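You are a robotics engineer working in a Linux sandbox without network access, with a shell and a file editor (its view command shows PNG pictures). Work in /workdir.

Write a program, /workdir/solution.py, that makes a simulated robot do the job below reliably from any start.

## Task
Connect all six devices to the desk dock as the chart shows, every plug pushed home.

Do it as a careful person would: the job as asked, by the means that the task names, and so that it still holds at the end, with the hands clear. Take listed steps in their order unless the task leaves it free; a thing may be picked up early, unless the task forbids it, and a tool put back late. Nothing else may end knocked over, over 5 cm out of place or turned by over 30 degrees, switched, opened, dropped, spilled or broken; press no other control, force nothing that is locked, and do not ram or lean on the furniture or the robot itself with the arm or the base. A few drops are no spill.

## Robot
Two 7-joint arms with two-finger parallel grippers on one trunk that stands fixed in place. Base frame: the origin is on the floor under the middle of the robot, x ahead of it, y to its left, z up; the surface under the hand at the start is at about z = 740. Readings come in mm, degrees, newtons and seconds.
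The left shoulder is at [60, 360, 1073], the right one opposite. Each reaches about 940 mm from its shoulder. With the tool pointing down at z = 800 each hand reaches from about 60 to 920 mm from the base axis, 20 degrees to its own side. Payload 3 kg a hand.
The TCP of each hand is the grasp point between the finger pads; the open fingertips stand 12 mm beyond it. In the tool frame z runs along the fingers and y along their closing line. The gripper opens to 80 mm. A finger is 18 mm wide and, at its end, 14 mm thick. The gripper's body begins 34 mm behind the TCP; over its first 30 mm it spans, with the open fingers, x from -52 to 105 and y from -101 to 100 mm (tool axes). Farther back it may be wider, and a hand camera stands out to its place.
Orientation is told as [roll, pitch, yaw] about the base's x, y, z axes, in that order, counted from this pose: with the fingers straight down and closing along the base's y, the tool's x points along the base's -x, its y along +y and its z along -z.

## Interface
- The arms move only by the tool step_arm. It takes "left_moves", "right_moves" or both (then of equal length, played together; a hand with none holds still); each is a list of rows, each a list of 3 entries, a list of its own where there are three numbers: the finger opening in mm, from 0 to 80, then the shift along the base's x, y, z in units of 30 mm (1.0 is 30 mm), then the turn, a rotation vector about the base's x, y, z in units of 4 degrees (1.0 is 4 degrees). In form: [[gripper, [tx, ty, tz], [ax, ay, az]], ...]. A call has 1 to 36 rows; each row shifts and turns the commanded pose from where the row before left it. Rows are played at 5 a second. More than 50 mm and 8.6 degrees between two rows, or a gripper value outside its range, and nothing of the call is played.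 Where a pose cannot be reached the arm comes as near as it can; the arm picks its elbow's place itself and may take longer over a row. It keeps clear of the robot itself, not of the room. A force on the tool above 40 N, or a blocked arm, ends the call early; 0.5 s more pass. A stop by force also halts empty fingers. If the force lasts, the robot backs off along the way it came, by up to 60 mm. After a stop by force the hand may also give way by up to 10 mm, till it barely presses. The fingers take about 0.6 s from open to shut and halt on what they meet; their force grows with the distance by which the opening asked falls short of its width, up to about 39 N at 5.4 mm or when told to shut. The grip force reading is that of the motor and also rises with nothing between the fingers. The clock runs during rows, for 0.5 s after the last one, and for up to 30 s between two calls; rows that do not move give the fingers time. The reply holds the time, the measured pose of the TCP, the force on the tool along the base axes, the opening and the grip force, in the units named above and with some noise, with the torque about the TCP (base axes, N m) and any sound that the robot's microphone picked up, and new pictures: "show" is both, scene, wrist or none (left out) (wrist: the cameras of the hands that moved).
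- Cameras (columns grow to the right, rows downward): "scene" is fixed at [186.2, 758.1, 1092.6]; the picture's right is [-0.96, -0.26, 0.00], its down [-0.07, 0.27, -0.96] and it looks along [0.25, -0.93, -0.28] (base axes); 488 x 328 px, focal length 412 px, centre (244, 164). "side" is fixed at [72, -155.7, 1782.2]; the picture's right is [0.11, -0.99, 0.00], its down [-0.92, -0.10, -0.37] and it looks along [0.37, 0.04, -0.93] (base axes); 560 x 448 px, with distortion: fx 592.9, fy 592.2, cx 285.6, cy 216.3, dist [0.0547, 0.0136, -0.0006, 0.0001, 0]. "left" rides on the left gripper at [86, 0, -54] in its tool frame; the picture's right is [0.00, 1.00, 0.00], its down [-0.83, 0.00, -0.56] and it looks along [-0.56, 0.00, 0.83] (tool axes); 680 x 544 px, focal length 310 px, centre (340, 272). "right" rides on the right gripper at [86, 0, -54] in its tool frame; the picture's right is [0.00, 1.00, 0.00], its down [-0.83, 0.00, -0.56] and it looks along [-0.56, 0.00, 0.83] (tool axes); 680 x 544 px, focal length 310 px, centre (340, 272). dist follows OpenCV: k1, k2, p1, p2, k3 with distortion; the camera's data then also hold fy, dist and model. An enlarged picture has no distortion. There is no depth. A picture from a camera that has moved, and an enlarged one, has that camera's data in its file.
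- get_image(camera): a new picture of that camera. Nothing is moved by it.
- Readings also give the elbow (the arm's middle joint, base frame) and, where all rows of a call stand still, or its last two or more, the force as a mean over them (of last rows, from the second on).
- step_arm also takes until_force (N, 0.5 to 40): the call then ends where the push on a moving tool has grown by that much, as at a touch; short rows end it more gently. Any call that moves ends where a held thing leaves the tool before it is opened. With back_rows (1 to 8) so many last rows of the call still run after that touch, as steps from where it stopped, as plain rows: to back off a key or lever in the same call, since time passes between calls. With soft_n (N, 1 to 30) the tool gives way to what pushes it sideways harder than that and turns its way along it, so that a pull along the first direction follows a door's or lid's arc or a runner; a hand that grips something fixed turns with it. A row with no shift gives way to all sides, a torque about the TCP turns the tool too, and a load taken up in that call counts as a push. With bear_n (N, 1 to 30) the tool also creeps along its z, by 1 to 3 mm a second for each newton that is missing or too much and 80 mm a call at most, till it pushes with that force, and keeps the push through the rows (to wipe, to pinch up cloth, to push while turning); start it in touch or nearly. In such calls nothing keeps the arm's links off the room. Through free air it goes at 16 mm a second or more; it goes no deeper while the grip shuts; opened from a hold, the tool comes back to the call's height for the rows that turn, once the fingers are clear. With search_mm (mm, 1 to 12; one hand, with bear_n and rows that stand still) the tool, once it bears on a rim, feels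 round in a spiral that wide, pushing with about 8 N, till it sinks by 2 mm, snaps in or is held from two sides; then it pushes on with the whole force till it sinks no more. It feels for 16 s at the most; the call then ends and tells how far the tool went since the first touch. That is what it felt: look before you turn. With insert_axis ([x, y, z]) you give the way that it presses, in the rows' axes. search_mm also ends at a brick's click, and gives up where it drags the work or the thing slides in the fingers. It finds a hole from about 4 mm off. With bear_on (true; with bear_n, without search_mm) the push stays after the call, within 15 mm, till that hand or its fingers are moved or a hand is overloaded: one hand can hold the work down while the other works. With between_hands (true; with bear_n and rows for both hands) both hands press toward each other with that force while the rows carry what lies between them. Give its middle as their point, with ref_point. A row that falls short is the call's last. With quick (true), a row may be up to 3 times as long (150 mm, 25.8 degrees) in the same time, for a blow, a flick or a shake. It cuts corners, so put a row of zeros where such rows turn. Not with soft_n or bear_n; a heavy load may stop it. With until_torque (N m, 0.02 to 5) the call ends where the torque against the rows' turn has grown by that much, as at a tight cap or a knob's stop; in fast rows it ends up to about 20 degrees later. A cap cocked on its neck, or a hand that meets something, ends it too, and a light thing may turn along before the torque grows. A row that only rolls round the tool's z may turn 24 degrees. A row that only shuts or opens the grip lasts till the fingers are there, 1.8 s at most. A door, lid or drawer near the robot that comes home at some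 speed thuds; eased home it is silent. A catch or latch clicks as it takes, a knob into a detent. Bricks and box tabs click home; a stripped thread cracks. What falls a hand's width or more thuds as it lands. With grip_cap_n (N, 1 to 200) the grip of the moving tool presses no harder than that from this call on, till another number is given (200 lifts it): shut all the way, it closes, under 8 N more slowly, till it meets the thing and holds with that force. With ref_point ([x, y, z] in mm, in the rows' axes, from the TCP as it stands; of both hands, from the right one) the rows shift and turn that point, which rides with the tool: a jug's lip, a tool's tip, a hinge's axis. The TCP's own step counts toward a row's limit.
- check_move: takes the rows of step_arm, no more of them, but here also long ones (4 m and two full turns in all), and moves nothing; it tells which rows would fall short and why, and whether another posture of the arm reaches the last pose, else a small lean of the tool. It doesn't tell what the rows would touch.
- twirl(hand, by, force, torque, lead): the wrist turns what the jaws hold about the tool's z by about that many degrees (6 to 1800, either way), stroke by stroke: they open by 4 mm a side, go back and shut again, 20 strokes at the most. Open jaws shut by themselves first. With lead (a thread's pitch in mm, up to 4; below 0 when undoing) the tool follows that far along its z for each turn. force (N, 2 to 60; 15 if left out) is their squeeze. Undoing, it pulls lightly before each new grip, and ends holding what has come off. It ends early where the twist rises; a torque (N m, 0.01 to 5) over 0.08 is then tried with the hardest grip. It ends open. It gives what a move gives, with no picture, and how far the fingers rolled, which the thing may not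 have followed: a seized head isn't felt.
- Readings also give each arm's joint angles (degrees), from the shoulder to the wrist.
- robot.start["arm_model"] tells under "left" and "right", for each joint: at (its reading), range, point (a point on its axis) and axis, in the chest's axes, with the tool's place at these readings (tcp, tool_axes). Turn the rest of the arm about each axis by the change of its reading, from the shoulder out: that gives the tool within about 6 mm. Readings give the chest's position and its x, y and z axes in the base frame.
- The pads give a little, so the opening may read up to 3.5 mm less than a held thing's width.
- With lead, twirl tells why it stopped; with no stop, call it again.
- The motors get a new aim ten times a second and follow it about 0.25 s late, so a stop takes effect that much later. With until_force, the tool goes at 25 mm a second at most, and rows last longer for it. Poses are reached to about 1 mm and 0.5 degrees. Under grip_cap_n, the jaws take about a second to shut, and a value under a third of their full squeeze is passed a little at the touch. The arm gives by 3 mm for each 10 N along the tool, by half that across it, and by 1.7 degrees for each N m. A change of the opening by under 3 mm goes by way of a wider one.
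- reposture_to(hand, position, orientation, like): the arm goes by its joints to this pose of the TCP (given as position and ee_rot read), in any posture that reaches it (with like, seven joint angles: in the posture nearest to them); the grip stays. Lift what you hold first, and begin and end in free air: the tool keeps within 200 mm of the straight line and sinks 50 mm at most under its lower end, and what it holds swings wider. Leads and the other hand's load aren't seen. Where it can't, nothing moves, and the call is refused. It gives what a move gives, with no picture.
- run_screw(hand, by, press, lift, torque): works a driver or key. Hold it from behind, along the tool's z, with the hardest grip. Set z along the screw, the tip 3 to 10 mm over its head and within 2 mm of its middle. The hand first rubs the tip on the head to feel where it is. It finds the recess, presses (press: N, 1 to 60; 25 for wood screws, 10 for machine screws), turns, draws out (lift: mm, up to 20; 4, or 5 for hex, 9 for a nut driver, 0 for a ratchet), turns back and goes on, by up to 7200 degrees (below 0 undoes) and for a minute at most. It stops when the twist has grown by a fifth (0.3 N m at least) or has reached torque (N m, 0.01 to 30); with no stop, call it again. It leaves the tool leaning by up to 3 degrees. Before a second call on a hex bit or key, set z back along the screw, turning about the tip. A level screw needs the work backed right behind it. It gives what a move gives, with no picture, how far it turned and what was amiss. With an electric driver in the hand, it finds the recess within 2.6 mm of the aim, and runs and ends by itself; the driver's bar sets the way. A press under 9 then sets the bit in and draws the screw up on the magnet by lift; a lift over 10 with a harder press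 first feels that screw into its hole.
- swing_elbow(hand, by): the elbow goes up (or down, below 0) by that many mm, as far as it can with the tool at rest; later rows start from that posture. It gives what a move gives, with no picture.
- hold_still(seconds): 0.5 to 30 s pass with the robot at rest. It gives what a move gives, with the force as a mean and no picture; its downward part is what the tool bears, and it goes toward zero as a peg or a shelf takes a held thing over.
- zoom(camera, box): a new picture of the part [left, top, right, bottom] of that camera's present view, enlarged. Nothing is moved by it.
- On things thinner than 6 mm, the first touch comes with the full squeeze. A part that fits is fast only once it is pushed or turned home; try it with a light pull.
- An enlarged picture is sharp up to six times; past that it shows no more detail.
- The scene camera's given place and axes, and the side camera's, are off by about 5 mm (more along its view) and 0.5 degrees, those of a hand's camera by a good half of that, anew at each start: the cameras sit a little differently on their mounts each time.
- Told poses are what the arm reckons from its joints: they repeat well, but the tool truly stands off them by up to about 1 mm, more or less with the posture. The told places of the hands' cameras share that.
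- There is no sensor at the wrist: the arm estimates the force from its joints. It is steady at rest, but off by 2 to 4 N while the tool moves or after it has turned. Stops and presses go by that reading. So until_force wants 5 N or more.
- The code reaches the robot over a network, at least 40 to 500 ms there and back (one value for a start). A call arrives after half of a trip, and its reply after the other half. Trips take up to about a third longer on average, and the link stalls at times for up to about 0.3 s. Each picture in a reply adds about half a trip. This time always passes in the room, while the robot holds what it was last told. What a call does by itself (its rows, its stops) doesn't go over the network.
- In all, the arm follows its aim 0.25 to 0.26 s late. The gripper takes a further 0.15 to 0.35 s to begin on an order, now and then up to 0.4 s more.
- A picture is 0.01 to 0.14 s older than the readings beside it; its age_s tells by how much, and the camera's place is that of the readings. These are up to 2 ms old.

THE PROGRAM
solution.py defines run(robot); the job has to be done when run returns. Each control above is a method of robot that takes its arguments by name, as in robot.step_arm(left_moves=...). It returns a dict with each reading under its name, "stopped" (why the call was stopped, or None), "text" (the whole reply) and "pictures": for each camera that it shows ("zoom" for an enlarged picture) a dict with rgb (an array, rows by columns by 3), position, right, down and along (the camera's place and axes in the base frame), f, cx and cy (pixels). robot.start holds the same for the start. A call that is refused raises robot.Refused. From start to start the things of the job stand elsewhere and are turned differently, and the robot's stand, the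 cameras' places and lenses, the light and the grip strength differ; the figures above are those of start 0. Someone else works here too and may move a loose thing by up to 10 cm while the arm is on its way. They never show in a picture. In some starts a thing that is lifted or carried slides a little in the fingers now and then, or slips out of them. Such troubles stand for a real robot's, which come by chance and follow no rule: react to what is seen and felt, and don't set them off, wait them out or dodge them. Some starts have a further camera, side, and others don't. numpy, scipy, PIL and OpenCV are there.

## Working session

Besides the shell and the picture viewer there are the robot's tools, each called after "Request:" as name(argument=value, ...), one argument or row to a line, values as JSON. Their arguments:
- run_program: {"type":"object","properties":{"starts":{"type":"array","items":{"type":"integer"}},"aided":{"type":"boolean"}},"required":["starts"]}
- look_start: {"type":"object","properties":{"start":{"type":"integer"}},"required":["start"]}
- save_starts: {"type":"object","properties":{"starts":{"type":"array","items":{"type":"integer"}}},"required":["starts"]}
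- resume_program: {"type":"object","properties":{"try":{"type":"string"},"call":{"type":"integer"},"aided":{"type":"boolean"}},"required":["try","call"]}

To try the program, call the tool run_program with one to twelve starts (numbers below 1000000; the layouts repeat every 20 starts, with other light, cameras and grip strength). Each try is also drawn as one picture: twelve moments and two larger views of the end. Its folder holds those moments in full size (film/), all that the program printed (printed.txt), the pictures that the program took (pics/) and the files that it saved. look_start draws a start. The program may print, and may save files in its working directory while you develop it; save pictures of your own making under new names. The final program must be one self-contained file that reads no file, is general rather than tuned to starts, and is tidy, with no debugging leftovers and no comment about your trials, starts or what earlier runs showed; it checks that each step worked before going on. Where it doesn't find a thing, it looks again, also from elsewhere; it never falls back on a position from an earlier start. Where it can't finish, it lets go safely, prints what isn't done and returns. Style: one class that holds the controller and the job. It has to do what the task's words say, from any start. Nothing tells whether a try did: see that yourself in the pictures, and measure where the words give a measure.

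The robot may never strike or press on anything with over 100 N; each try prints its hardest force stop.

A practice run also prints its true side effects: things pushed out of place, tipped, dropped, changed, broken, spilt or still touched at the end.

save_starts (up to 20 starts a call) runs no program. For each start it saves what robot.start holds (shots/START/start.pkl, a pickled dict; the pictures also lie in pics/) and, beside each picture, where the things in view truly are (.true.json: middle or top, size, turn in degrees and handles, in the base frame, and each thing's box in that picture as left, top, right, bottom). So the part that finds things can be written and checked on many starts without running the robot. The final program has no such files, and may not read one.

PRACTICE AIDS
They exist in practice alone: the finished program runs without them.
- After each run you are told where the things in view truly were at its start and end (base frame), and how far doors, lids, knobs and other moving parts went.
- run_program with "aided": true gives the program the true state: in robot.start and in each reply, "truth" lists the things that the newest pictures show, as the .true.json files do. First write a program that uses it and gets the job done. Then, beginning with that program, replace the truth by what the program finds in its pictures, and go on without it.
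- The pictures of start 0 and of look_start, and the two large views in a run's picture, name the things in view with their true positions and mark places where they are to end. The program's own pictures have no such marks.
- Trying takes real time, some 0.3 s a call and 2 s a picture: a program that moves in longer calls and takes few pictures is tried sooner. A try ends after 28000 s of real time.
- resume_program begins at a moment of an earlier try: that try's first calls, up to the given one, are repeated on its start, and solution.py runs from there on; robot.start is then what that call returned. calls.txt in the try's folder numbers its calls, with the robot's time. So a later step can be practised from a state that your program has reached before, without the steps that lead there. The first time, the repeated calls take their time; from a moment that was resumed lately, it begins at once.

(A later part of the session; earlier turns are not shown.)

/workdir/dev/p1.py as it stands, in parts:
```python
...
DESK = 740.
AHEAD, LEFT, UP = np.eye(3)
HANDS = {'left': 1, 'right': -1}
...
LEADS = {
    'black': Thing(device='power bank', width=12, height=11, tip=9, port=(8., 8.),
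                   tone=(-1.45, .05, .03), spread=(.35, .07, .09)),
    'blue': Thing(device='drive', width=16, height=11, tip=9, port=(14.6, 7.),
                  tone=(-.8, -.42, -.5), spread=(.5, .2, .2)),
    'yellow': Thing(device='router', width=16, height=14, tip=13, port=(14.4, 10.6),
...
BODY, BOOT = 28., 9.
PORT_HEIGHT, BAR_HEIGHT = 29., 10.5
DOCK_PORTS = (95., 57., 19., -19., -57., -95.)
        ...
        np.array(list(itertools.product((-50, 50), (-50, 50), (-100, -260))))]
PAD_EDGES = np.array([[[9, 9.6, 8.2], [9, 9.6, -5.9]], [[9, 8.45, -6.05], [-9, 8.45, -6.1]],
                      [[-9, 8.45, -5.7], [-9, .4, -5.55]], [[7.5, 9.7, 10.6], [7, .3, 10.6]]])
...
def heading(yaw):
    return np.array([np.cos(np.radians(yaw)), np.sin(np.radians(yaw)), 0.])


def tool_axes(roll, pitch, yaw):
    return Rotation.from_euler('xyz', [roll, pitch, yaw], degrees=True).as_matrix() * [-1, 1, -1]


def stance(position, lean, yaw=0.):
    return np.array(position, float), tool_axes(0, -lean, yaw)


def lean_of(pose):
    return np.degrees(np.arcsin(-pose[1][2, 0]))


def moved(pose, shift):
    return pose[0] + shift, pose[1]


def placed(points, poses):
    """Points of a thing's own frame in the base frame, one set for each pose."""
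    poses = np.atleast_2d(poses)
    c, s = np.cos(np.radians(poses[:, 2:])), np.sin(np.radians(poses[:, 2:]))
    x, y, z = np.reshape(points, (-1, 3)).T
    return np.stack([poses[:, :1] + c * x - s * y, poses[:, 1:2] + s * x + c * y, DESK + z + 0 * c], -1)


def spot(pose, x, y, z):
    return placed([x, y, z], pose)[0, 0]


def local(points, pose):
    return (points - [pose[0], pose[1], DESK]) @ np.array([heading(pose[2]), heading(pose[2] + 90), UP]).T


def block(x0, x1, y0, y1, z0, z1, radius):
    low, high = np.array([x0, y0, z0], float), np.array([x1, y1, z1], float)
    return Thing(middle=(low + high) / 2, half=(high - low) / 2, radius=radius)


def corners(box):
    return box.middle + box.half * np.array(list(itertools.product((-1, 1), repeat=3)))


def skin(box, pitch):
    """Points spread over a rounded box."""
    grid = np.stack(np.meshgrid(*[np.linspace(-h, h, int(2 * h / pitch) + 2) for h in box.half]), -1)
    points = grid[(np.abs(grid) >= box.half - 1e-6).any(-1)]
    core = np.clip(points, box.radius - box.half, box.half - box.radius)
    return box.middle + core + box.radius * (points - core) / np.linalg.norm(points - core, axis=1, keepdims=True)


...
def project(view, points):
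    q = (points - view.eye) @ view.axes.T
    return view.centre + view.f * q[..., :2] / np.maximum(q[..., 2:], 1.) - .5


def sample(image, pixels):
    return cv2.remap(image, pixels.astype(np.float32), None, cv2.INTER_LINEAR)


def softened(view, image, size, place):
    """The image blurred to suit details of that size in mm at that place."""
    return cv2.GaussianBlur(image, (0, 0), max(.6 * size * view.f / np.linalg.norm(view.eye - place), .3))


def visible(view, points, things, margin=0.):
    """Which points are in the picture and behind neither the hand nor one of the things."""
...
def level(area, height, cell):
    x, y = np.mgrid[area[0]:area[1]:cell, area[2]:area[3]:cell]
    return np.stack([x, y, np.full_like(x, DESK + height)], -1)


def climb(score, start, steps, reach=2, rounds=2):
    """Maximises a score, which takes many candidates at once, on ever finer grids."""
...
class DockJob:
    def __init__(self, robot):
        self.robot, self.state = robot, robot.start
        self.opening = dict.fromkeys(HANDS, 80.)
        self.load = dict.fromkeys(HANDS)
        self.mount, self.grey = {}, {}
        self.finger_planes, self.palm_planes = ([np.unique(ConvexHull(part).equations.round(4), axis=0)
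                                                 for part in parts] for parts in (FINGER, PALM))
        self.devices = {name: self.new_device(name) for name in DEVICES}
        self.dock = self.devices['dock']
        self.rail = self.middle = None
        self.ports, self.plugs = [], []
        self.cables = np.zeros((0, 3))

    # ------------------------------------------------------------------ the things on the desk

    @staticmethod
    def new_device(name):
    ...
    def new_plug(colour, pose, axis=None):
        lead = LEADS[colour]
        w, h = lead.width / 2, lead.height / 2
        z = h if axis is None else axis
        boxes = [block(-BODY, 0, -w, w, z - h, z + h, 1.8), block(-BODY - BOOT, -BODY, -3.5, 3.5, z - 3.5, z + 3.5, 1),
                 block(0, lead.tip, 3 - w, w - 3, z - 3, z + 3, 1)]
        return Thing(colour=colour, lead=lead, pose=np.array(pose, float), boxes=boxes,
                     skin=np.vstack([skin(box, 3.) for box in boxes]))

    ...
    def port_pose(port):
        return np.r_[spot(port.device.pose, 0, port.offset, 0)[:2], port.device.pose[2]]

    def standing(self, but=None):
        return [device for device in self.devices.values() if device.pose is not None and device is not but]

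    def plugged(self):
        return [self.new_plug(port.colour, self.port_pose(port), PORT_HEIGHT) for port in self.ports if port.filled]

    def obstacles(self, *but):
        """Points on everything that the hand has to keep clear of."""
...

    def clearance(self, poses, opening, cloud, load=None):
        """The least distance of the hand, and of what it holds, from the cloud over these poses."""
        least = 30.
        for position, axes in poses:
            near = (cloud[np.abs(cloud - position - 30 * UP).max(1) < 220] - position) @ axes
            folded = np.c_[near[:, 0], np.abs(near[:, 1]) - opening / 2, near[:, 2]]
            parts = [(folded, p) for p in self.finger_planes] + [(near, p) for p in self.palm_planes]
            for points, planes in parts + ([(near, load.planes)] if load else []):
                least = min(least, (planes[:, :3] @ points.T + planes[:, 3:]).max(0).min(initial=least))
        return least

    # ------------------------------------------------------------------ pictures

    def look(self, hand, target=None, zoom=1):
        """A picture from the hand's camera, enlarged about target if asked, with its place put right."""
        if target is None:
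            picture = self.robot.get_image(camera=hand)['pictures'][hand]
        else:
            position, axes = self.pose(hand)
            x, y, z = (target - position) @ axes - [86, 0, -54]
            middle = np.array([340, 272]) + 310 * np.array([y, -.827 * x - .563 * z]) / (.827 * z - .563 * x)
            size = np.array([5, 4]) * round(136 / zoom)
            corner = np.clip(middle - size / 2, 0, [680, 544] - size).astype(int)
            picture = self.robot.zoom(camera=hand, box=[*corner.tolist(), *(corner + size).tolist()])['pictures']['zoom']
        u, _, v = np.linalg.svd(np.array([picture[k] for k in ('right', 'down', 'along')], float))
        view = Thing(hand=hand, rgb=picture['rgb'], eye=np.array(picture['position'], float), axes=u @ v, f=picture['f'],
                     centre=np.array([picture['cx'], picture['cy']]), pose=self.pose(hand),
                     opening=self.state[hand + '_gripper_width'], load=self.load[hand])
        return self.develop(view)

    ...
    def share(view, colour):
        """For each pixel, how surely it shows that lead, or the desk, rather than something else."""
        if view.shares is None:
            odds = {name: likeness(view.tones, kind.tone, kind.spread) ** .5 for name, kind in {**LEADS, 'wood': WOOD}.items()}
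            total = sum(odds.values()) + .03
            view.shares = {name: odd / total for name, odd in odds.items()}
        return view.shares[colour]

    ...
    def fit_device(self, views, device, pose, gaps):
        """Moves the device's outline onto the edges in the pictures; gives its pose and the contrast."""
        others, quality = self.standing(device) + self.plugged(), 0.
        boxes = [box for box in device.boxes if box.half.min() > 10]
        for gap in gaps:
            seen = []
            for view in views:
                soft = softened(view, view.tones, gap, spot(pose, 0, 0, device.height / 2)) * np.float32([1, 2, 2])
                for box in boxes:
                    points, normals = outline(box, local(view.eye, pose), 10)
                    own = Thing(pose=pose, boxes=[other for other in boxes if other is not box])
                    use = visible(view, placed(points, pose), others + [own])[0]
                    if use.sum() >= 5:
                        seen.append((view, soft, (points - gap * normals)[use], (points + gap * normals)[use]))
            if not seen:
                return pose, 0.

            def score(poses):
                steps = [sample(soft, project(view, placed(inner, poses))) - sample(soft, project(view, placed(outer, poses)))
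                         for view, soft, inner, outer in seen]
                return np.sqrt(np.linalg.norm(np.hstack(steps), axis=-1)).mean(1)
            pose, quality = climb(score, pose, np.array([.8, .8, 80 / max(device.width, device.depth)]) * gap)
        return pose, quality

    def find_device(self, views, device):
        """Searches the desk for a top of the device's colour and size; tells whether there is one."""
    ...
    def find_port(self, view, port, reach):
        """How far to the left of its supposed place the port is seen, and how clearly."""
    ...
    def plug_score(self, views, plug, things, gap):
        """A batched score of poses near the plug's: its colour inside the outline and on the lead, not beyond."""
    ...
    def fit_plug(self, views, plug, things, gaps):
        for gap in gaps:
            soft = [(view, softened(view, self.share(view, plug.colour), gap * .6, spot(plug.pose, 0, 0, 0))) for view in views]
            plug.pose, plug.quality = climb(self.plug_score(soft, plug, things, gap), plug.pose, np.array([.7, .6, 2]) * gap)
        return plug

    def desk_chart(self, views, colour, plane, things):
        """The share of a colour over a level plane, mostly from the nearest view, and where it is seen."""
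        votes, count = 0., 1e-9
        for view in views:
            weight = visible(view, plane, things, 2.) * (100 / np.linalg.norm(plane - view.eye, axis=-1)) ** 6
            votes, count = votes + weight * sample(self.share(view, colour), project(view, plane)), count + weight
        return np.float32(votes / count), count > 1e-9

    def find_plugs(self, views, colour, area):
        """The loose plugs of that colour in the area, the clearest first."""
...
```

```bash
cd /workdir/dev; cp p1.py p1_old.py; python - <<'E'
s=open('p1.py').read()
s=s.replace('''def placed(points, poses):''','''def offset(start, goal):
    """The shift and the turn, as a rotation vector, that lead from one hand pose to another."""
    return goal[0] - start[0], Rotation.from_matrix(goal[1] @ start[1].T).as_rotvec(degrees=True)


def along(route):
    """Closely spaced hand poses along a route."""
    poses = [route[0]]
    for start, goal in zip(route, route[1:]):
        shift, turn = offset(start, goal)
        count = int(max(np.linalg.norm(shift) / 10, np.linalg.norm(turn) / 4)) + 1
        poses += [(start[0] + t * shift, Rotation.from_rotvec(t * turn, degrees=True).as_matrix() @ start[1])
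                  for t in np.arange(1, count + 1) / count]
    return poses


def holding(grip, pose, height, gap=0.):
    """The hand's pose that has the gripped thing at that pose and height, or gap short of it."""
    return stance(spot(pose, grip.ahead - gap, 0, height + grip.above), grip.lean, pose[2])


def placed(points, poses):''')
s=s.replace('''        self.rail = self.middle = None
        self.ports, self.plugs = [], []
''','''        self.rail = self.middle = None
        self.ports = [Thing(colour=colour, device=device, offset=place, filled=False, tries=0)
                      for (colour, lead), socket in zip(LEADS.items(), DOCK_PORTS)
                      for device, place in ((self.dock, socket), (self.devices[lead.device], 0.))
                      if device.name != 'power bank']
        self.plugs = []
''')
s=s.replace('''        return Thing(colour=colour, lead=lead, pose=np.array(pose, float), boxes=boxes,
''','''        return Thing(colour=colour, lead=lead, pose=np.array(pose, float), axis=z, boxes=boxes,
''')
a=s.index('    def clearance(self'); b=s.index('    # ------------------------------------------------------------------ pictures')
s=s[:a]+'''    def clearance(self, poses, opening, cloud, load=None):
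        """For each pose, how far the hand and what it holds stay from the cloud, 30 mm at most."""
        rooms = []
        for position, axes in poses:
            near = (cloud[np.abs(cloud - position - 30 * UP).max(1) < 220] - position) @ axes
            folded = np.c_[near[:, 0], np.abs(near[:, 1]) - opening / 2, near[:, 2]]
            parts = [(folded, p) for p in self.finger_planes] + [(near, p) for p in self.palm_planes]
            rooms.append(min((planes[:, :3] @ points.T + planes[:, 3:]).max(0).min(initial=30.)
                             for points, planes in parts + ([(near, load.planes)] if load else [])))
        return np.array(rooms)

    @staticmethod
    def as_load(thing, pose):
        """A thing's hull in the frame of a hand at that pose."""
        points = (placed([corners(box) for box in thing.boxes], thing.pose)[0] - pose[0]) @ pose[1]
        return Thing(thing=thing, corners=points, planes=np.unique(ConvexHull(points).equations.round(4), axis=0))

'''+s[b:]
s=s.replace('''        others, quality = self.standing(device) + self.plugged(), 0.
''','''        others, quality = self.standing(device) + self.plugged(), 0.
        if self.rail is not None:
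            others.append(Thing(pose=(self.rail, self.middle, 0), boxes=[block(4, 9, -449, 449, 0, 50, 0)]))
''')
a=s.index('    def desk_chart(self')
s=s[:a]+'''    def find_plugs(self, views, colour, plane, chart):
        """The loose plugs that explain the blobs in a colour's chart of the desk."""
        things, found = self.standing() + self.plugged(), []
        blobs = cv2.GaussianBlur(cv2.morphologyEx(chart, cv2.MORPH_OPEN, np.ones((5, 5), np.uint8)), (0, 0), 4)
        for _ in range(5):
            i, j = np.unravel_index(np.argmax(blobs), blobs.shape)
            if blobs[i, j] < .1:
                break
            place = plane[i, j]
            blobs[np.linalg.norm(plane - place, axis=-1) < 20] = 0
            near = [view for view in views if visible(view, place[None, None], things)[0, 0]] or views
            near = sorted(near, key=lambda view: np.linalg.norm(view.eye - place))[:2]
            soft = [(view, softened(view, self.share(view, colour), 1.5, place)) for view in near]
            plug, tried = self.new_plug(colour, (0, 0, 0)), []
            for yaw in range(-105, 106, 15):
                plug.pose = np.r_[place[:2] + heading(yaw)[:2] * BODY / 2, yaw]
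                tried.append(climb(self.plug_score(soft, plug, things, 2.5), plug.pose, (2.5, 2.5, 0), 3, 1))
            plug.pose = max(tried, key=lambda t: t[1])[0]
            found.append(self.fit_plug(near, plug, things, (2.5, 1.5, 1)))
            plug.quality = self.plug_score(soft, plug, things, 2.5)(plug.pose[None])[0]
        return found

    def loose(self, colour):
        return [plug for plug in self.plugs if plug.colour == colour]

    def open_ports(self, colour):
        return [port for port in self.ports if port.colour == colour and not port.filled]

    def scan(self, views, area):
        """Brings the loose plugs and the cables in an area of the desk up to date."""
        things, plane, plugs = self.standing() + self.plugged(), level(area, 6, 1.5), []
        weights = [visible(view, plane, things, 2.) * (100 / np.linalg.norm(plane - view.eye, axis=-1)) ** 6 for view in views]
        pixels, total = [project(view, plane) for view in views], sum(weights)

        def chart(colour):
            votes = sum(weight * sample(self.share(view, colour), p) for view, weight, p in zip(views, weights, pixels))
            return np.float32(votes / (total + 1e-12))

        def in_sight(plug):
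            points = placed(corners(plug.boxes[0]), plug.pose)
            inside = (points[..., :2] > area[::2]).all() and (points[..., :2] < area[1::2]).all()
            return inside and any(visible(view, points, things).all() for view in views)
        for colour in LEADS:
            wanted, kept = len(self.open_ports(colour)), []
            found = self.find_plugs(views, colour, plane, chart(colour)) if wanted else []
            self.note('  cand', colour, [(p.pose.round().tolist(), round(p.quality, 2)) for p in found]) if found else 0  #D
            found = sorted((plug for plug in found if plug.quality > .3), key=lambda plug: -plug.quality)
            for plug in found + [plug for plug in self.loose(colour) if not in_sight(plug)]:
                middle = spot(plug.pose, -BODY / 2, 0, 0)
                if all(np.linalg.norm(middle - spot(other.pose, -BODY / 2, 0, 0)) > 18 for other in kept):
                    kept.append(plug)
            plugs += sorted(kept, key=lambda plug: -plug.quality)[:wanted]
        self.plugs = plugs
        bare = np.all([visible(view, plane, plugs, 2.) | (weight < total / 2) for view, weight in zip(views, weights)], 0)
        self.cables = plane[(chart('wood') < .3) & (total > 0) & bare] - 1.5 * UP
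'''
open('p1.py','w').write(s)
E
cat > p2.py <<'E'

    # ------------------------------------------------------------------ moving

    def pose(self, hand):
        return np.array(self.state[hand + '_position'], float), tool_axes(*self.state[hand + '_ee_rot'])

    def width(self, hand):
        return self.state[hand + '_gripper_width']

    def rows(self, hand, poses, pace):
        """Rows that take the hand through the poses, with a pause at each."""
        rows, opening = [], float(self.opening[hand])
        for start, goal in zip([self.pose(hand), *poses], poses):
            shift, turn = offset(start, goal)
            count = int(max(np.linalg.norm(shift) / pace, np.linalg.norm(turn) / 7)) + 1
            rows += [[opening, (shift / count / 30).tolist(), (turn / count / 4).tolist()]] * count
            rows.append([opening, [0, 0, 0], [0, 0, 0]])
        return rows

    def move(self, hand, *poses, pace=40., **options):
        """Moves through the poses; tells whether that went without a stop."""
        rows = self.rows(hand, poses, pace)
        for first in range(0, len(rows), 36):
            self.state = self.robot.step_arm(**{hand + '_moves': rows[first:first + 36]}, **options)
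            if self.state['stopped']:
                return False
        return True

    def shift(self, hand, shift, **options):
        return self.move(hand, moved(self.pose(hand), shift), **options)

    def reach(self, hand, *poses, pace=40., within=4.):
        """Moves through the poses in free air and makes sure that the hand is at the last."""
        for route in (poses, poses[-1:], poses[-1:]):
            if not self.move(hand, *route, pace=pace):
                raise RuntimeError(f"the {hand} hand was stopped: {self.state['stopped']}")
            miss = max(np.linalg.norm(part) for part in offset(self.pose(hand), poses[-1]))
            if miss < within:
                return
        if miss > 4:
            raise RuntimeError(f'the {hand} hand falls short')

    def set_fingers(self, hand, opening):
        self.opening[hand] = opening
        self.move(hand, self.pose(hand))

    def travel(self, hand, goal, *but):
        """Goes to a pose by the shortest way that keeps clear of things."""
        start, side = self.pose(hand), HANDS[hand]
        if lean_of(start) < 18 < lean_of(goal) and side * goal[0][1] > 250 and not self.load[hand]:
            # Leaning back swings the elbow out; taken up on the inner side, it swings away from the wall.
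            self.travel(hand, (np.array([self.rail - 240, side * 200, DESK + 200]), goal[1]), *but)
            start = self.pose(hand)
        cloud, load = self.obstacles(*but), self.load[hand]
        opening = max(self.width(hand), self.opening[hand])
        ends = self.clearance([start, goal], opening, cloud, load)
        routes = [[start, *[(np.r_[p[0] - back, p[1], max(p[2], DESK + height)], axes) for p, axes in (start, goal)], goal]
                  for height in ((0, 75, 110) if load else (0, 110, 160, 220, 270)) for back in (0, 25, 60, 120)]
        routes.sort(key=lambda route: sum(np.linalg.norm(b[0] - a[0]) for a, b in zip(route, route[1:])))
        best = None
        for route in routes:
            route = [start] + [b for a, b in zip(route, route[1:]) if np.linalg.norm(b[0] - a[0]) > 0 or b[1] is not a[1]]
            poses = along(route)
            apart = [np.linalg.norm([p - end[0] for p, _ in poses], axis=1) for end in (start, goal)]
            needed = np.minimum(12, np.minimum(ends[0] + apart[0] / 6, ends[1] + apart[1] / 6) - 1.5)
            lack = (needed - self.clearance(poses, opening, cloud, load)).max()
            if best is None or lack < best[0]:
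                best = lack, route
            if lack <= 0:
                break
        self.note('travel', hand, [r[0].round().tolist() for r in best[1][1:]], 'lean', round(lean_of(goal)), 'lack', round(best[0], 1), 'ends', ends.round(1))  #D
        if best[0] > 6:
            raise RuntimeError(f'no free way for the {hand} hand')
        self.reach(hand, *best[1][1:], pace=25. if load else 45.)

    def park(self, hand):
        rest = stance((380, 400 * HANDS[hand], 1150), 0)
        if np.linalg.norm(self.pose(hand)[0] - rest[0]) > 20:
            self.travel(hand, rest)

    def hand_at(self, y):
        """The hand that works at that side of the dock; the other gets out of its way."""
        hand, other = ('left', 'right') if y > self.middle - 10 else ('right', 'left')
        self.park(other)
        return hand

    def vantage(self, place, yaw, lean, back, height):
        """A roomy pose that has the camera so far behind and above a place, or else farther off."""
        cloud = self.obstacles()
        for extra in range(0, 300, 15):
            eye, axes = stance(place - (back + .7 * extra) * heading(yaw) + (height + extra) * UP, lean, yaw)
            pose = eye - axes @ CAMERA, axes
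            if self.clearance([pose], 80, cloud)[0] > 18:
                break
        return pose

    # ------------------------------------------------------------------ surveying

    def look_with_both(self, x, middle, spread, z, lean):
        for hand in HANDS:
            if self.pose(hand)[0][2] < DESK + 235:
                self.park(hand)
        self.opening = dict.fromkeys(HANDS, 80.)
        rows = {hand: self.rows(hand, [stance((x, middle + side * spread, z), lean)], 45.) for hand, side in HANDS.items()}
        count = max(map(len, rows.values()))
        self.state = self.robot.step_arm(**{hand + '_moves': own + own[-1:] * (count - len(own)) for hand, own in rows.items()})
        return [self.look(hand) for hand in HANDS]

    def survey(self):
        """Finds the dock, the devices and the plugs, from further places as long as one is missing."""
        views = self.look_with_both(440, -35, 265, 990, -20) + self.look_with_both(620, -35, 265, 1060, -15)
        for x, spread in ((520, 200), (380, 200), (680, 330), (None, None)):
            if self.find_device(views, self.dock):
                break
            if x is None:
                raise RuntimeError('the dock is not to be seen')
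            views += self.look_with_both(x, -35, spread, 1080, -10)
        if not self.dock.seated:
            self.rail, self.middle = self.dock.pose[0] + self.dock.depth + 8, self.dock.pose[1]
        others = [device for device in self.devices.values() if device is not self.dock]
        for device in others:
            device.pose = None
        for back, spread, lean in ((-10, 320, -10), (120, 400, 0), (40, 220, -10), (200, 300, 0)):
            views += self.look_with_both(min(self.rail - back, 740), self.middle, spread, 1060, lean)
            for device in others:
                if device.pose is None:
                    self.find_device(views, device)
                    self.note('device', device.name, device.pose, round(device.match, 2), round(device.quality, 2))  #D
            if all(device.pose is not None for device in others):
                break
        self.plugs = []
        self.scan(views, self.desk_area())

    def desk_area(self):
        return np.array([self.rail - 390, self.rail, self.middle - 590, self.middle + 540])

    def search_plugs(self, hand, colour):
        """Looks over the hand's half of the desk, from further places as long as a plug is missing."""
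        side = HANDS[hand]
        self.opening[hand] = 80.
        for back, across in ((200, 200), (230, 0), (170, 380), (280, 150), (140, 100)):
            self.travel(hand, stance((max(self.rail - back, 380), self.middle + side * across, DESK + 235), -10))
            self.scan([self.look(hand)], self.desk_area())
            if len(self.loose(colour)) == len(self.open_ports(colour)):
                return

    def locate(self, hand, device, lean):
        """Looks at a device from close by, and searches for it if it isn't where it was."""
        for attempt in range(3):
            behind = device.pose[0] > self.rail
            self.travel(hand, self.vantage(spot(device.pose, 0, 0, 0), 0, lean, 110 if behind else 200, device.height + 110))
            views = [self.look(hand)]
            pose, quality = self.fit_device(views, device, device.pose, (4, 2.5, 1.5, 1))
            self.note('locate', device.name, device.pose, '->', pose, round(quality, 2))  #D
            if quality > .42 and np.abs(pose - device.pose).max() < 14:
                device.pose = pose
                return
            if attempt or not self.find_device(views, device):
                self.survey()
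                self.hand_at(self.middle + 100 * HANDS[hand])
            if device.pose is None:
                break
        raise RuntimeError(f'the {device.name} is not to be seen')

    # ------------------------------------------------------------------ setting the devices against the rail

    def push_pose(self, device, lean, face):
        """The hand's pose with its fingertips at a face that stands square at that x."""
        tips = 11.7 * np.sin(np.radians(lean)) + 9 * np.cos(np.radians(lean))
        return stance((face - tips, device.pose[1], DESK + 45), lean)

    def push_lean(self, device, opening):
        """The least lean at which the hand can push the device all the way."""
        flush = self.rail - device.depth
        square = placed(device.skin[device.skin[:, 2] > 75], (flush, device.pose[1], 0))[0]
        cloud, leans = np.vstack([self.obstacles(device), square]), (14, 32, 43)
        rooms = [self.clearance([self.push_pose(device, lean, x) for x in (flush, min(device.pose[0], flush))], opening, cloud).min()
                 for lean in leans]
        self.note('push rooms', device.name, np.round(rooms, 1))  #D
        return leans[np.argmax(np.minimum(rooms, 6))], max(rooms)

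    def seat(self, device):
        """Pushes a device square against the rail, which then takes the push of its plug."""
        hand, opening, face = self.hand_at(device.pose[1]), min(device.width - 40, 62), None
        for _ in range(5):
            self.opening[hand] = 80.
            self.locate(hand, device, 10 if device.pose[0] > self.rail else self.push_lean(device, opening)[0])
            if device.pose[0] > self.rail:
                self.fetch(hand, device)
            elif face is not None and abs(device.pose[2]) < 3 and abs(device.pose[0] - face) < 5:
                device.pose, device.seated = np.array([face, device.pose[1], 0.]), True
                return
            else:
                face = self.push(hand, device, opening)
        raise RuntimeError(f'the {device.name} does not come to stand against the rail')

    def push(self, hand, device, opening):
        """One push with both fingertips; gives the x at which they felt the device's face stop."""
        lean, room = self.push_lean(device, opening)
        if room < 1:
            raise RuntimeError(f'no room to push the {device.name}')
        flush, yaw = self.rail - device.depth, device.pose[2]
        first = device.pose[0] - device.width / 2 * abs(np.sin(np.radians(yaw)))
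        self.opening[hand] = opening
        self.travel(hand, self.push_pose(device, lean, first - 14))
        unknown = device is self.dock and not device.seated
        self.move(hand, self.push_pose(device, lean, flush + (20 if unknown else 4)), pace=2. if unknown else 3., until_force=16)
        for _ in range(3):
            face = self.pose(hand)[0][0] - self.push_pose(device, lean, 0)[0][0]
            self.note('pushed', device.name, 'short', round(flush - face, 1), self.state[hand + '_wrist_force'])  #D
            if unknown or flush - face < 2 or abs(yaw) < 3:
                break
            # Wedged on a rear corner: draw the front sideways, round that corner.
            device.pose[1] = self.pose(hand)[0][1] + np.sign(yaw) * min(flush - face, 10) * device.depth / device.width
            self.move(hand, self.push_pose(device, lean, flush + 3), pace=2., until_force=16)
        self.shift(hand, -25 * AHEAD, pace=15.)
        device.pose = np.array([face, device.pose[1], 0.])
        if unknown:
            self.rail = face + device.depth
        return face

    def plan_carry(self, device):
        """A grip from above and a free place before the rail, for a device that stands behind it."""
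        box, side = [box for box in device.boxes if box.half.min() > 10][-1], np.sign(device.pose[1] - self.middle)
        whole, fixed = self.obstacles(*self.plugs), self.obstacles(device, *self.plugs)
        places = [np.array([self.rail - device.depth - gap, self.middle + side * across, 0.])
                  for gap in (8, 30, 55, 80) for across in range(150, 411, 6)]
        best = None
        for lean, short in itertools.product((12, 0, 24, -10), (4, 12)):
            grip = Thing(lean=lean, ahead=box.middle[0] - short * (box.half[0] > 25), above=box.middle[2] + box.half[2] - 21)
            grasp = holding(grip, device.pose, 0)
            room = self.clearance(along([moved(grasp, 50 * UP), grasp]), 80, whole).min()
            load = self.as_load(device, grasp)
            for place in places if room > 2 else []:
                cost = (self.rail - place[0]) / 2 + abs(place[1] - device.pose[1]) / 8 + abs(lean - 12) + short + 40 / room
                if best is None or cost < best[0] - 1:
                    down = holding(grip, place, 0)
                    seated = holding(grip, (self.rail - device.depth - 20, *place[1:]), 0)
                    flank = fixed[(fixed[:, 2] < DESK + 40)]
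                    free = min(self.clearance([down, moved(down, 40 * UP)], 80, fixed).min() + 10,
                               self.clearance([down, seated], 0, flank, load).min())
                    cost += 6 * max(24 - free, 0)
                    if free > 12 and (best is None or cost < best[0]):
                        best = cost, grip, place
        if best is None:
            raise RuntimeError(f'no way to carry the {device.name}')
        return best[1:]

    def fetch(self, hand, device):
        """Lifts a device over the rail and sets it down before it."""
        grip, place = self.plan_carry(device)
        self.note('carry', grip, place)  #D
        ground = np.array([place[0] - 45, self.rail, place[1] - device.width / 2 - 20, place[1] + device.width / 2 + 20])
        for plug in list(self.plugs):
            points = placed(plug.skin, plug.pose)[0, :, :2]
            if ((points > ground[::2]) & (points < ground[1::2])).all(1).any():
                self.clear_away(hand, plug, ground[0] - 25)
        self.opening[hand] = 80.
        self.travel(hand, holding(grip, device.pose, 65))
        pose, quality = self.fit_device([self.look(hand)], device, device.pose, (2.5, 1.5, 1))
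        self.note('hover fit', device.pose, pose, round(quality, 2))  #D
        if quality < .4 or np.abs(pose - device.pose).max() > 8:
            return
        device.pose = pose
        grasp = holding(grip, pose, 0)
        self.reach(hand, moved(grasp, 42 * UP), within=1.)
        if not self.move(hand, grasp, pace=5., until_force=8):
            self.shift(hand, 50 * UP, pace=15.)
            return
        self.set_fingers(hand, 0)
        load, cloud = self.as_load(device, grasp), self.obstacles(device)
        down = holding(grip, place, 0)
        routes = [[moved(pose, height * UP) for pose in (grasp, *via, down)] for height in (62, 76, 92, 130, 146, 190)
                  for via in ([], [(np.r_[grasp[0][0], down[0][1:]], down[1])], [(np.r_[grasp[0][0] + 15, down[0][1:]], down[1])])]
        route = next((route for route in routes if self.clearance(along(route), 80, cloud, load).min() > 7), routes[-1])
        self.note('route', [r[0].round().tolist() for r in route], self.width(hand))  #D
        if self.width(hand) > 30:
            self.load[hand] = load
            try:
                self.reach(hand, *route, moved(down, 16 * UP), pace=18.)
                self.move(hand, moved(down, -2 * UP), pace=2., until_force=7)
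                device.pose = place
            finally:
                if self.width(hand) < 30:
                    self.load[hand] = None
        self.let_go(hand, 80)

    def let_go(self, hand, opening, way=50.):
        """Opens the fingers and draws them back along their length."""
        self.set_fingers(hand, opening)
        self.load[hand] = None
        self.shift(hand, -way * self.pose(hand)[1][:, 2], pace=15.)

    # ------------------------------------------------------------------ picking plugs up and laying them down

    def plan_grip(self, plug, port):
        """The best grip on a plug with which the hand fits both where it lies and at the port, if any."""
        cloud, width, best = self.obstacles(plug), plug.lead.width, None
        cables = self.cables[np.linalg.norm(self.cables - spot(plug.pose, -BODY, 0, 0), axis=1) < 45]
        for lean, back in itertools.product((6, 14, 22, 28, 32, 36), (12, 16, 20, 24, 26, 28)):
            tips = 12 * np.cos(np.radians(lean)) + 9 * np.sin(np.radians(lean))
            grip = Thing(lean=lean, ahead=-back, above=tips + 1.6 - plug.lead.height / 2)
            cost = abs(lean - 12) / 4 + abs(back - 15 - lean / 5) / 2
            if port:
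                room = self.clearance([holding(grip, self.port_pose(port), PORT_HEIGHT)], width + 2, cloud)[0]
                cost += 20 / min(room, 6) if room > 1.5 else np.inf
            grasp = holding(grip, plug.pose, plug.axis)
            for gap in (7, 4.5, 2.5) if best is None or cost < best[0] else ():
                room = self.clearance([grasp, moved(grasp, 15 * UP)], width + 2 * gap, cloud).min()
                crossed = self.clearance([grasp], width + 2 * gap, cables)[0] < 0 or self.clearance([grasp], width, cables)[0] < 0
                total = cost + 8 / gap + (12 / min(room, 6) if room > 1 else np.inf) + 6 * crossed
                if total < (best[0] if best else np.inf):
                    best = total, Thing(**vars(grip), opening=width + 2 * gap, crossed=crossed)
        return best and best[1]

    def sight_plug(self, hand, plug, port):
        """Looks at a plug from close by until it lies where the camera was aimed; gives it as seen."""
        for _ in range(4):
            grip = self.plan_grip(plug, port)
            self.opening[hand] = 44.
            place = spot(plug.pose, -BODY / 2, 0, 0)
            self.travel(hand, self.vantage(place, np.clip(plug.pose[2], -45, 45), grip.lean if grip else 10, 100, 105))
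            self.scan([self.look(hand)], np.array([place[0] - 90, min(place[0] + 130, self.rail), place[1] - 140, place[1] + 140]))
            if len(self.loose(plug.colour)) < len(self.open_ports(plug.colour)):
                self.search_plugs(hand, plug.colour)
                place = None
            if not self.loose(plug.colour):
                break
            old, plug = plug, self.plug_for(port) if port else min(self.loose(plug.colour), key=lambda p: np.abs(p.pose - plug.pose)[:2].sum())
            self.note('sighted', plug.colour, old.pose, '->', plug.pose, round(plug.quality, 2))  #D
            if place is not None and np.linalg.norm(plug.pose[:2] - old.pose[:2]) < 35:
                return plug
        raise RuntimeError(f'the {plug.colour} plug is not to be seen')

    def plug_for(self, port):
        """Of a lead's loose plugs, the one at the port's end of it."""
        outward = np.sign(self.devices[LEADS[port.colour].device].pose[1] - self.middle)
        return max(self.loose(port.colour), key=lambda plug: plug.pose[1] * outward * (-1 if port.device is self.dock else 1))

    def pick(self, hand, plug, grip):
        """Takes a plug up, and notes in the grip how it sits in the fingers."""
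        grasp, lead = holding(grip, plug.pose, plug.axis), plug.lead
        self.note('pick', plug.colour, grip)  #D
        self.opening[hand] = grip.opening
        self.travel(hand, moved(grasp, 22 * UP), plug)
        self.reach(hand, moved(grasp, 14 * UP), within=.8)
        self.move(hand, grasp, pace=3., until_force=9)
        if self.pose(hand)[0][2] - grasp[0][2] < 3:
            self.set_fingers(hand, 0)
        ahead, _, above = local(self.pose(hand)[0], plug.pose) - plug.axis * UP
        self.note('gripped', round(self.width(hand) - lead.width, 1), 'ahead', round(ahead, 1), 'high', round(above - grip.above, 1), self.state[hand + '_wrist_force'])  #D
        if abs(self.width(hand) - lead.width + .8) > 1.5:
            self.let_go(hand, grip.opening, 30)
            raise RuntimeError(f'the fingers did not close on the {plug.colour} plug alone')
        grip.ahead, grip.above = ahead, above
        self.plugs = [other for other in self.plugs if other is not plug]
        self.load[hand] = self.as_load(plug, holding(grip, plug.pose, plug.axis))
        self.load[hand].grip = grip
        self.shift(hand, (PORT_HEIGHT + 18 - plug.axis) * UP, pace=12.)
        self.check_hold(hand)

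    def check_hold(self, hand):
        plug = self.load[hand].thing
        if self.width(hand) < plug.lead.width - 3:
            self.load[hand] = None
            raise RuntimeError(f'the {plug.colour} plug slipped out of the fingers')

    def lay_down(self, hand, limit):
        """Lays the held plug on a free spot nearby, with its front short of that x."""
        load = self.load[hand]
        plug, grip = load.thing, load.grip
        x, y = self.pose(hand)[0][:2]
        cloud, best = np.vstack([self.obstacles(), self.cables]), None
        for dx, dy in itertools.product(range(0, -101, -20), range(-75, 76, 15)):
            pose = np.array([max(min(x - grip.ahead, limit) + dx, 370), y + dy, 0.])
            room = min(self.clearance([holding(grip, pose, plug.axis)], plug.lead.width + extra, cloud, load)[0] for extra in (0, 18))
            cost = np.hypot(dx, dy) - 15 * min(room, 8)
            if best is None or cost < best[0]:
                best = cost, pose
        plug.pose = best[1]
        down = holding(grip, plug.pose, plug.axis)
        self.note('lay down', plug.colour, best)  #D
        self.travel(hand, moved(down, 35 * UP))
        self.reach(hand, moved(down, 12 * UP))
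        self.move(hand, down, pace=2.5, until_force=7)
        self.let_go(hand, plug.lead.width + 10, 30)
        self.plugs.append(plug)

    def clear_away(self, hand, plug, limit):
        """Moves a plug that lies in the way, or where it can't be gripped well, to a free spot."""
        plug = self.sight_plug(hand, plug, None)
        grip = self.plan_grip(plug, None)
        if not grip:
            raise RuntimeError(f'the {plug.colour} plug is out of reach of the fingers')
        self.pick(hand, plug, grip)
        self.lay_down(hand, limit)

    # ------------------------------------------------------------------ plugging in

    def connect(self, port):
        if not port.device.seated:
            self.seat(port.device)
        hand = self.hand_at(self.devices[LEADS[port.colour].device].pose[1])
        if len(self.loose(port.colour)) < len(self.open_ports(port.colour)):
            self.search_plugs(hand, port.colour)
        if not self.loose(port.colour):
            raise RuntimeError(f'no loose {port.colour} plug is to be seen')
        plug = self.sight_plug(hand, self.plug_for(port), port)
        grip = self.plan_grip(plug, port)
        if not grip:
            self.clear_away(hand, plug, self.rail - 150)
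            raise RuntimeError(f'the {plug.colour} plug had to be moved first')
        self.pick(hand, plug, grip)
        self.insert(hand, port)

    def insert(self, hand, port):
        """Sights the port over the held plug, and pushes the plug home."""
        grip, lead, device = self.load[hand].grip, LEADS[port.colour], port.device

        def aim(gap, rise=0.):
            return holding(grip, self.port_pose(port), PORT_HEIGHT + rise, gap)
        self.travel(hand, aim(lead.tip + 30, 18))
        self.reach(hand, aim(lead.tip + 30, -7))
        self.check_hold(hand)
        (side, up), quality = self.find_port(self.look(hand, spot(self.port_pose(port), 0, 0, PORT_HEIGHT), 4), port, 8)
        self.note('port', port.colour, device.name, round(side, 1), round(up, 1), round(quality, 2))  #D
        if quality < .3:
            device.seated = False
            raise RuntimeError(f'the {port.colour} port of the {device.name} is not where it was')
        device.pose[1] += side
        self.reach(hand, aim(lead.tip + 15), aim(lead.tip + 5), pace=10., within=.7)
        self.move(hand, aim(-5), pace=1.5, until_force=16)
        short = (aim(0)[0] - self.pose(hand)[0])[0]
        home = 'snap' in self.state['text']
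        self.note('INSERT', port.colour, device.name, 'snap', home, 'short', (aim(0)[0] - self.pose(hand)[0]).round(1), self.state[hand + '_wrist_force'], self.state['stopped'])  #D
        if not home:
            self.shift(hand, -(lead.tip + 25 - short) * AHEAD, pace=6.)
            raise RuntimeError(f'the {port.colour} plug did not go home in the {device.name}')
        self.shift(hand, min(self.state[hand + '_wrist_force'][0] + 3, 0) / 4.5 * AHEAD, pace=2.)
        port.filled = True
        self.let_go(hand, lead.width + 5, 35)

    # ------------------------------------------------------------------ the job

    def attempt(self, step, *things):
        """Runs a step; if it fails, says why and frees the hands."""
        try:
            step(*things)
        except (RuntimeError, self.robot.Refused) as trouble:
            print(f'{self.state["time"]:.0f} s: {trouble}')
            self.note('TROUBLE', trouble)  #D
            for hand in HANDS:
                if self.load[hand] and self.width(hand) < 5:
                    self.load[hand] = None
                if self.load[hand]:
                    self.lay_down(hand, self.rail - 150)

    def work(self):
        self.survey()
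        self.attempt(self.seat, self.dock)
        for _ in range(4):
            for side in HANDS.values():
                devices = [d for d in self.standing(self.dock) if side * (d.pose[1] - self.middle) > 0]
                for device in sorted(devices, key=lambda d: d.pose[0] if d.pose[0] < self.rail else 0):
                    if not device.seated:
                        self.attempt(self.seat, device)
                ports = [p for p in self.ports if any(LEADS[p.colour].device == d.name for d in devices)]
                for port in sorted(ports, key=lambda p: (p.device is not self.dock, -abs(p.offset), p.device.name != 'projector')):
                    if not port.filled:
                        self.attempt(self.connect, port)
            if all(port.filled for port in self.ports):
                break
        for hand in HANDS:
            self.park(hand)
        for port in self.ports:
            if not port.filled:
                print(f'Not done: the {port.colour} plug in the {port.device.name}.')


def run(robot):
    DockJob(robot).work()
E
sed -i 's/^PAD_EDGES = /CAMERA = np.array([86., 0., -54.])\nPAD_EDGES = /; s/@ axes - \[86, 0, -54\]/@ axes - CAMERA/' p1.py
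cat > dbg.py <<'E'


# ---- development wrapper
import pickle, time, traceback
np.set_printoptions(suppress=True, precision=1, linewidth=250)
class Tap:
    def __init__(s, robot, log):
        s.r, s.log, s.start, s.Refused, s.n, s.truth = robot, log, robot.start, robot.Refused, 0, None
    def __getattr__(s, name):
        def call(**kw):
            r = getattr(s.r, name)(**kw); s.n += 1
            s.truth = r.get('truth')
            if 'time' in r and 'left_position' in r:
                hs = [h for h in HANDS if h + '_moves' in kw or kw.get('hand') == h] or ['left']
                ex = [l[:150] for l in r['text'].split('\n') if not any(l.startswith(k) for k in ("time", "left_", "right_", "chest", "left joints", "right joints", "stops so", "head pan"))]
                for h in hs:
                    s.log.write(f"    #{s.n} t{r['time']} {h[0]} n{len(kw.get(h + '_moves', []))} p{r[h + '_position']} r{r[h + '_ee_rot']} F{r[h + '_wrist_force']} w{r[h + '_gripper_width']} el{[round(e) for e in r[h + '_elbow']]} q{[round(e) for e in r[h + '_joint angles']]} {r['stopped'] or ''} {ex or ''}\n")
            return r
        return call
class Dev(DockJob):
    def __init__(s, robot):
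        s.log = open('log.txt', 'w', buffering=1); s.nv = 0
        super().__init__(Tap(robot, s.log))
    def note(s, *a):
        s.log.write(' '.join(str(x) for x in a) + '\n')
    def snapshot(s):
        return pickle.loads(pickle.dumps(dict(dev={k: (d.pose, d.seated) for k, d in s.devices.items()}, plugs=[(p.colour, p.pose, getattr(p, 'quality', 0)) for p in s.plugs], filled=[p.filled for p in s.ports], rail=s.rail, middle=s.middle, mount=s.mount, grey=s.grey, cables=s.cables.astype(np.float32)[:4000])))
    def develop(s, view):
        d = dict(vars(view)); d['rgb'] = cv2.imencode('.jpg', view.rgb[:, :, ::-1], [cv2.IMWRITE_JPEG_QUALITY, 97, cv2.IMWRITE_JPEG_SAMPLING_FACTOR, cv2.IMWRITE_JPEG_SAMPLING_FACTOR_444])[1]
        view = super().develop(view)
        pickle.dump(dict(view=d, job=s.snapshot(), truth=s.robot.truth), open(f'v{s.nv:03d}.pkl', 'wb'))
        s.note(f'VIEW {s.nv} #{s.robot.n} cpu {time.process_time():.0f}'); s.nv += 1
        return view
def run(robot):
    job = Dev(robot)
    try:
        job.work()
    except Exception:
        print(traceback.format_exc()[-1200:])
    print('t', job.state['time'], 'views', job.nv, 'calls', job.robot.n)
    job.note('END', job.snapshot()['dev'])
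E
cat > build.py <<'E'
import sys
src=open('/workdir/dev/p1.py').read()+open('/workdir/dev/p2.py').read()
if sys.argv[1:]==['final']:
    src=''.join(l for l in src.splitlines(True) if not l.rstrip().endswith('#D'))
else:
    src+=open('/workdir/dev/dbg.py').read()
compile(src,'solution.py','exec')
open('/workdir/solution.py','w').write(src); print(len(src.splitlines()),'lines')
E
python build.py; df -h /workdir | tail -1
```

```text
1039 lines
/dev/vda        252G  2.3G   79G   3% /
```

Request:
run_program(
  starts=[21],
  aided=true,
)

```text
start 21: the program ran to its end; ended at 392 s after 208 calls; force stops 1, the hardest at 40 N; side effects: none; picture: runs/014_start21/film.png
truly, at the start (base frame, mm): yellow lead middle [307.0, 144.0, 742.0]; yellow plug middle [443.0, -34.0, 747.0], turned -86.0 degrees; yellow plug middle [421.0, 336.0, 747.0], turned -87.0 degrees; blue lead middle [430.0, 151.0, 742.0]; blue plug middle [511.0, 38.0, 745.0], turned -83.0 degrees; blue plug middle [483.0, 267.0, 745.0], turned -83.0 degrees; black lead middle [388.0, 102.0, 744.0]; black plug middle [415.0, 36.0, 746.0], turned -98.0 degrees; green lead middle [418.0, -257.0, 743.0]; green plug middle [477.0, -202.0, 745.0], turned -82.0 degrees; green plug middle [490.0, -294.0, 745.0], turned -82.0 degrees; red lead middle [392.0, -251.0, 742.0]; red plug middle [513.0, -166.0, 745.0], turned -106.0 degrees; red plug middle [449.0, -388.0, 745.0], turned -106.0 degrees; white lead middle [318.0, -281.0, 742.0]; white plug middle [410.0, -77.0, 745.0], turned -81.0 degrees
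truly, at the end (base frame, mm): yellow lead middle [325.0, 134.0, 742.0]; yellow plug middle [455.0, -8.0, 747.0], turned -58.0 degrees; yellow plug middle [421.0, 336.0, 747.0], turned -86.0 degrees; blue lead middle [426.0, 152.0, 742.0]; blue plug middle [497.0, 62.0, 745.0], turned -59.0 degrees; blue plug middle [483.0, 267.0, 745.0], turned -83.0 degrees; black lead middle [443.0, 164.0, 753.0]; black plug middle [532.0, 136.0, 768.0], turned -94.0 degrees; green lead middle [439.0, -126.0, 753.0]; green plug middle [508.0, -52.0, 768.0], turned -96.0 degrees; green plug middle [472.0, -199.0, 745.0], turned -73.0 degrees; red lead middle [424.0, -249.0, 748.0]; red plug middle [479.0, -151.0, 745.0], turned -105.0 degrees; red plug middle [552.0, -349.0, 768.0], turned -90.0 degrees; white lead middle [361.0, -276.0, 746.0]; white plug middle [435.0, -93.0, 745.0], turned -94.0 degrees
52 s: no room to push the power bank
56 s: the left hand falls short
60 s: the left hand falls short
92 s: the blue plug is out of reach of the fingers
120 s: the yellow plug did not go home in the dock
132 s: no room to push the drive
134 s: no room to push the router
215 s: the green plug did not go home in the dock
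232 s: the right hand was stopped: stopped in row 4 (right hand): the force on the tool passed its limit at 40 N (the readings are from after the stop); the commanded pose is now the measured one
250 s: the white port of the dock is not where it was
359 s: the green plug did not go home in the speaker
^^^^^^^^^^^^^^^^^^^^^^^^^^^^^^^^^^^^^^^^
  File "solution.py", line 676, in locate
    self.survey()
    ~~~~~~~~~~~^^
  File "solution.py", line 644, in survey
    self.find_device(views, device)
    ~~~~~~~~~~~~~~~~^^^^^^^^^^^^^^^
  File "solution.py", line 409, in find_device
    tried.append((*self.fit_device(views, device, pose, (5, 3, 1.5, 1)), fits[k, i, j]))
                   ~~~~~~~~~~~~~~~^^^^^^^^^^^^^^^^^^^^^^^^^^^^^^^^^^^^^
  File "solution.py", line 358, in fit_device
    others, quality = self.standing(device) + self.plugged(), 0.
                                              ~~~~~~~~~~~~^^
  File "solution.py", line 252, in plugged
    return [self.new_plug(port.colour, self.port_pose(port), PORT_HEIGHT) for port in self.ports if port.filled]
                                       ~~~~~~~~~~~~~~^^^^^^
  File "solution.py", line 246, in port_pose
    return np.r_[spot(port.device.pose, 0, port.offset, 0)[:2], port.device.pose[2]]
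                 ~~~~^^^^^^^^^^^^^^^^^^^^^^^^^^^^^^^^^^^^^
  File "solution.py", line 116, in spot
    return placed([x, y, z], pose)[0, 0]
           ~~~~~~~~~~~~~~~~~~~~~~~^^^^^^
IndexError: index 0 is out of bounds for axis 1 with size 0

t 390.7 views 44 calls 208
```

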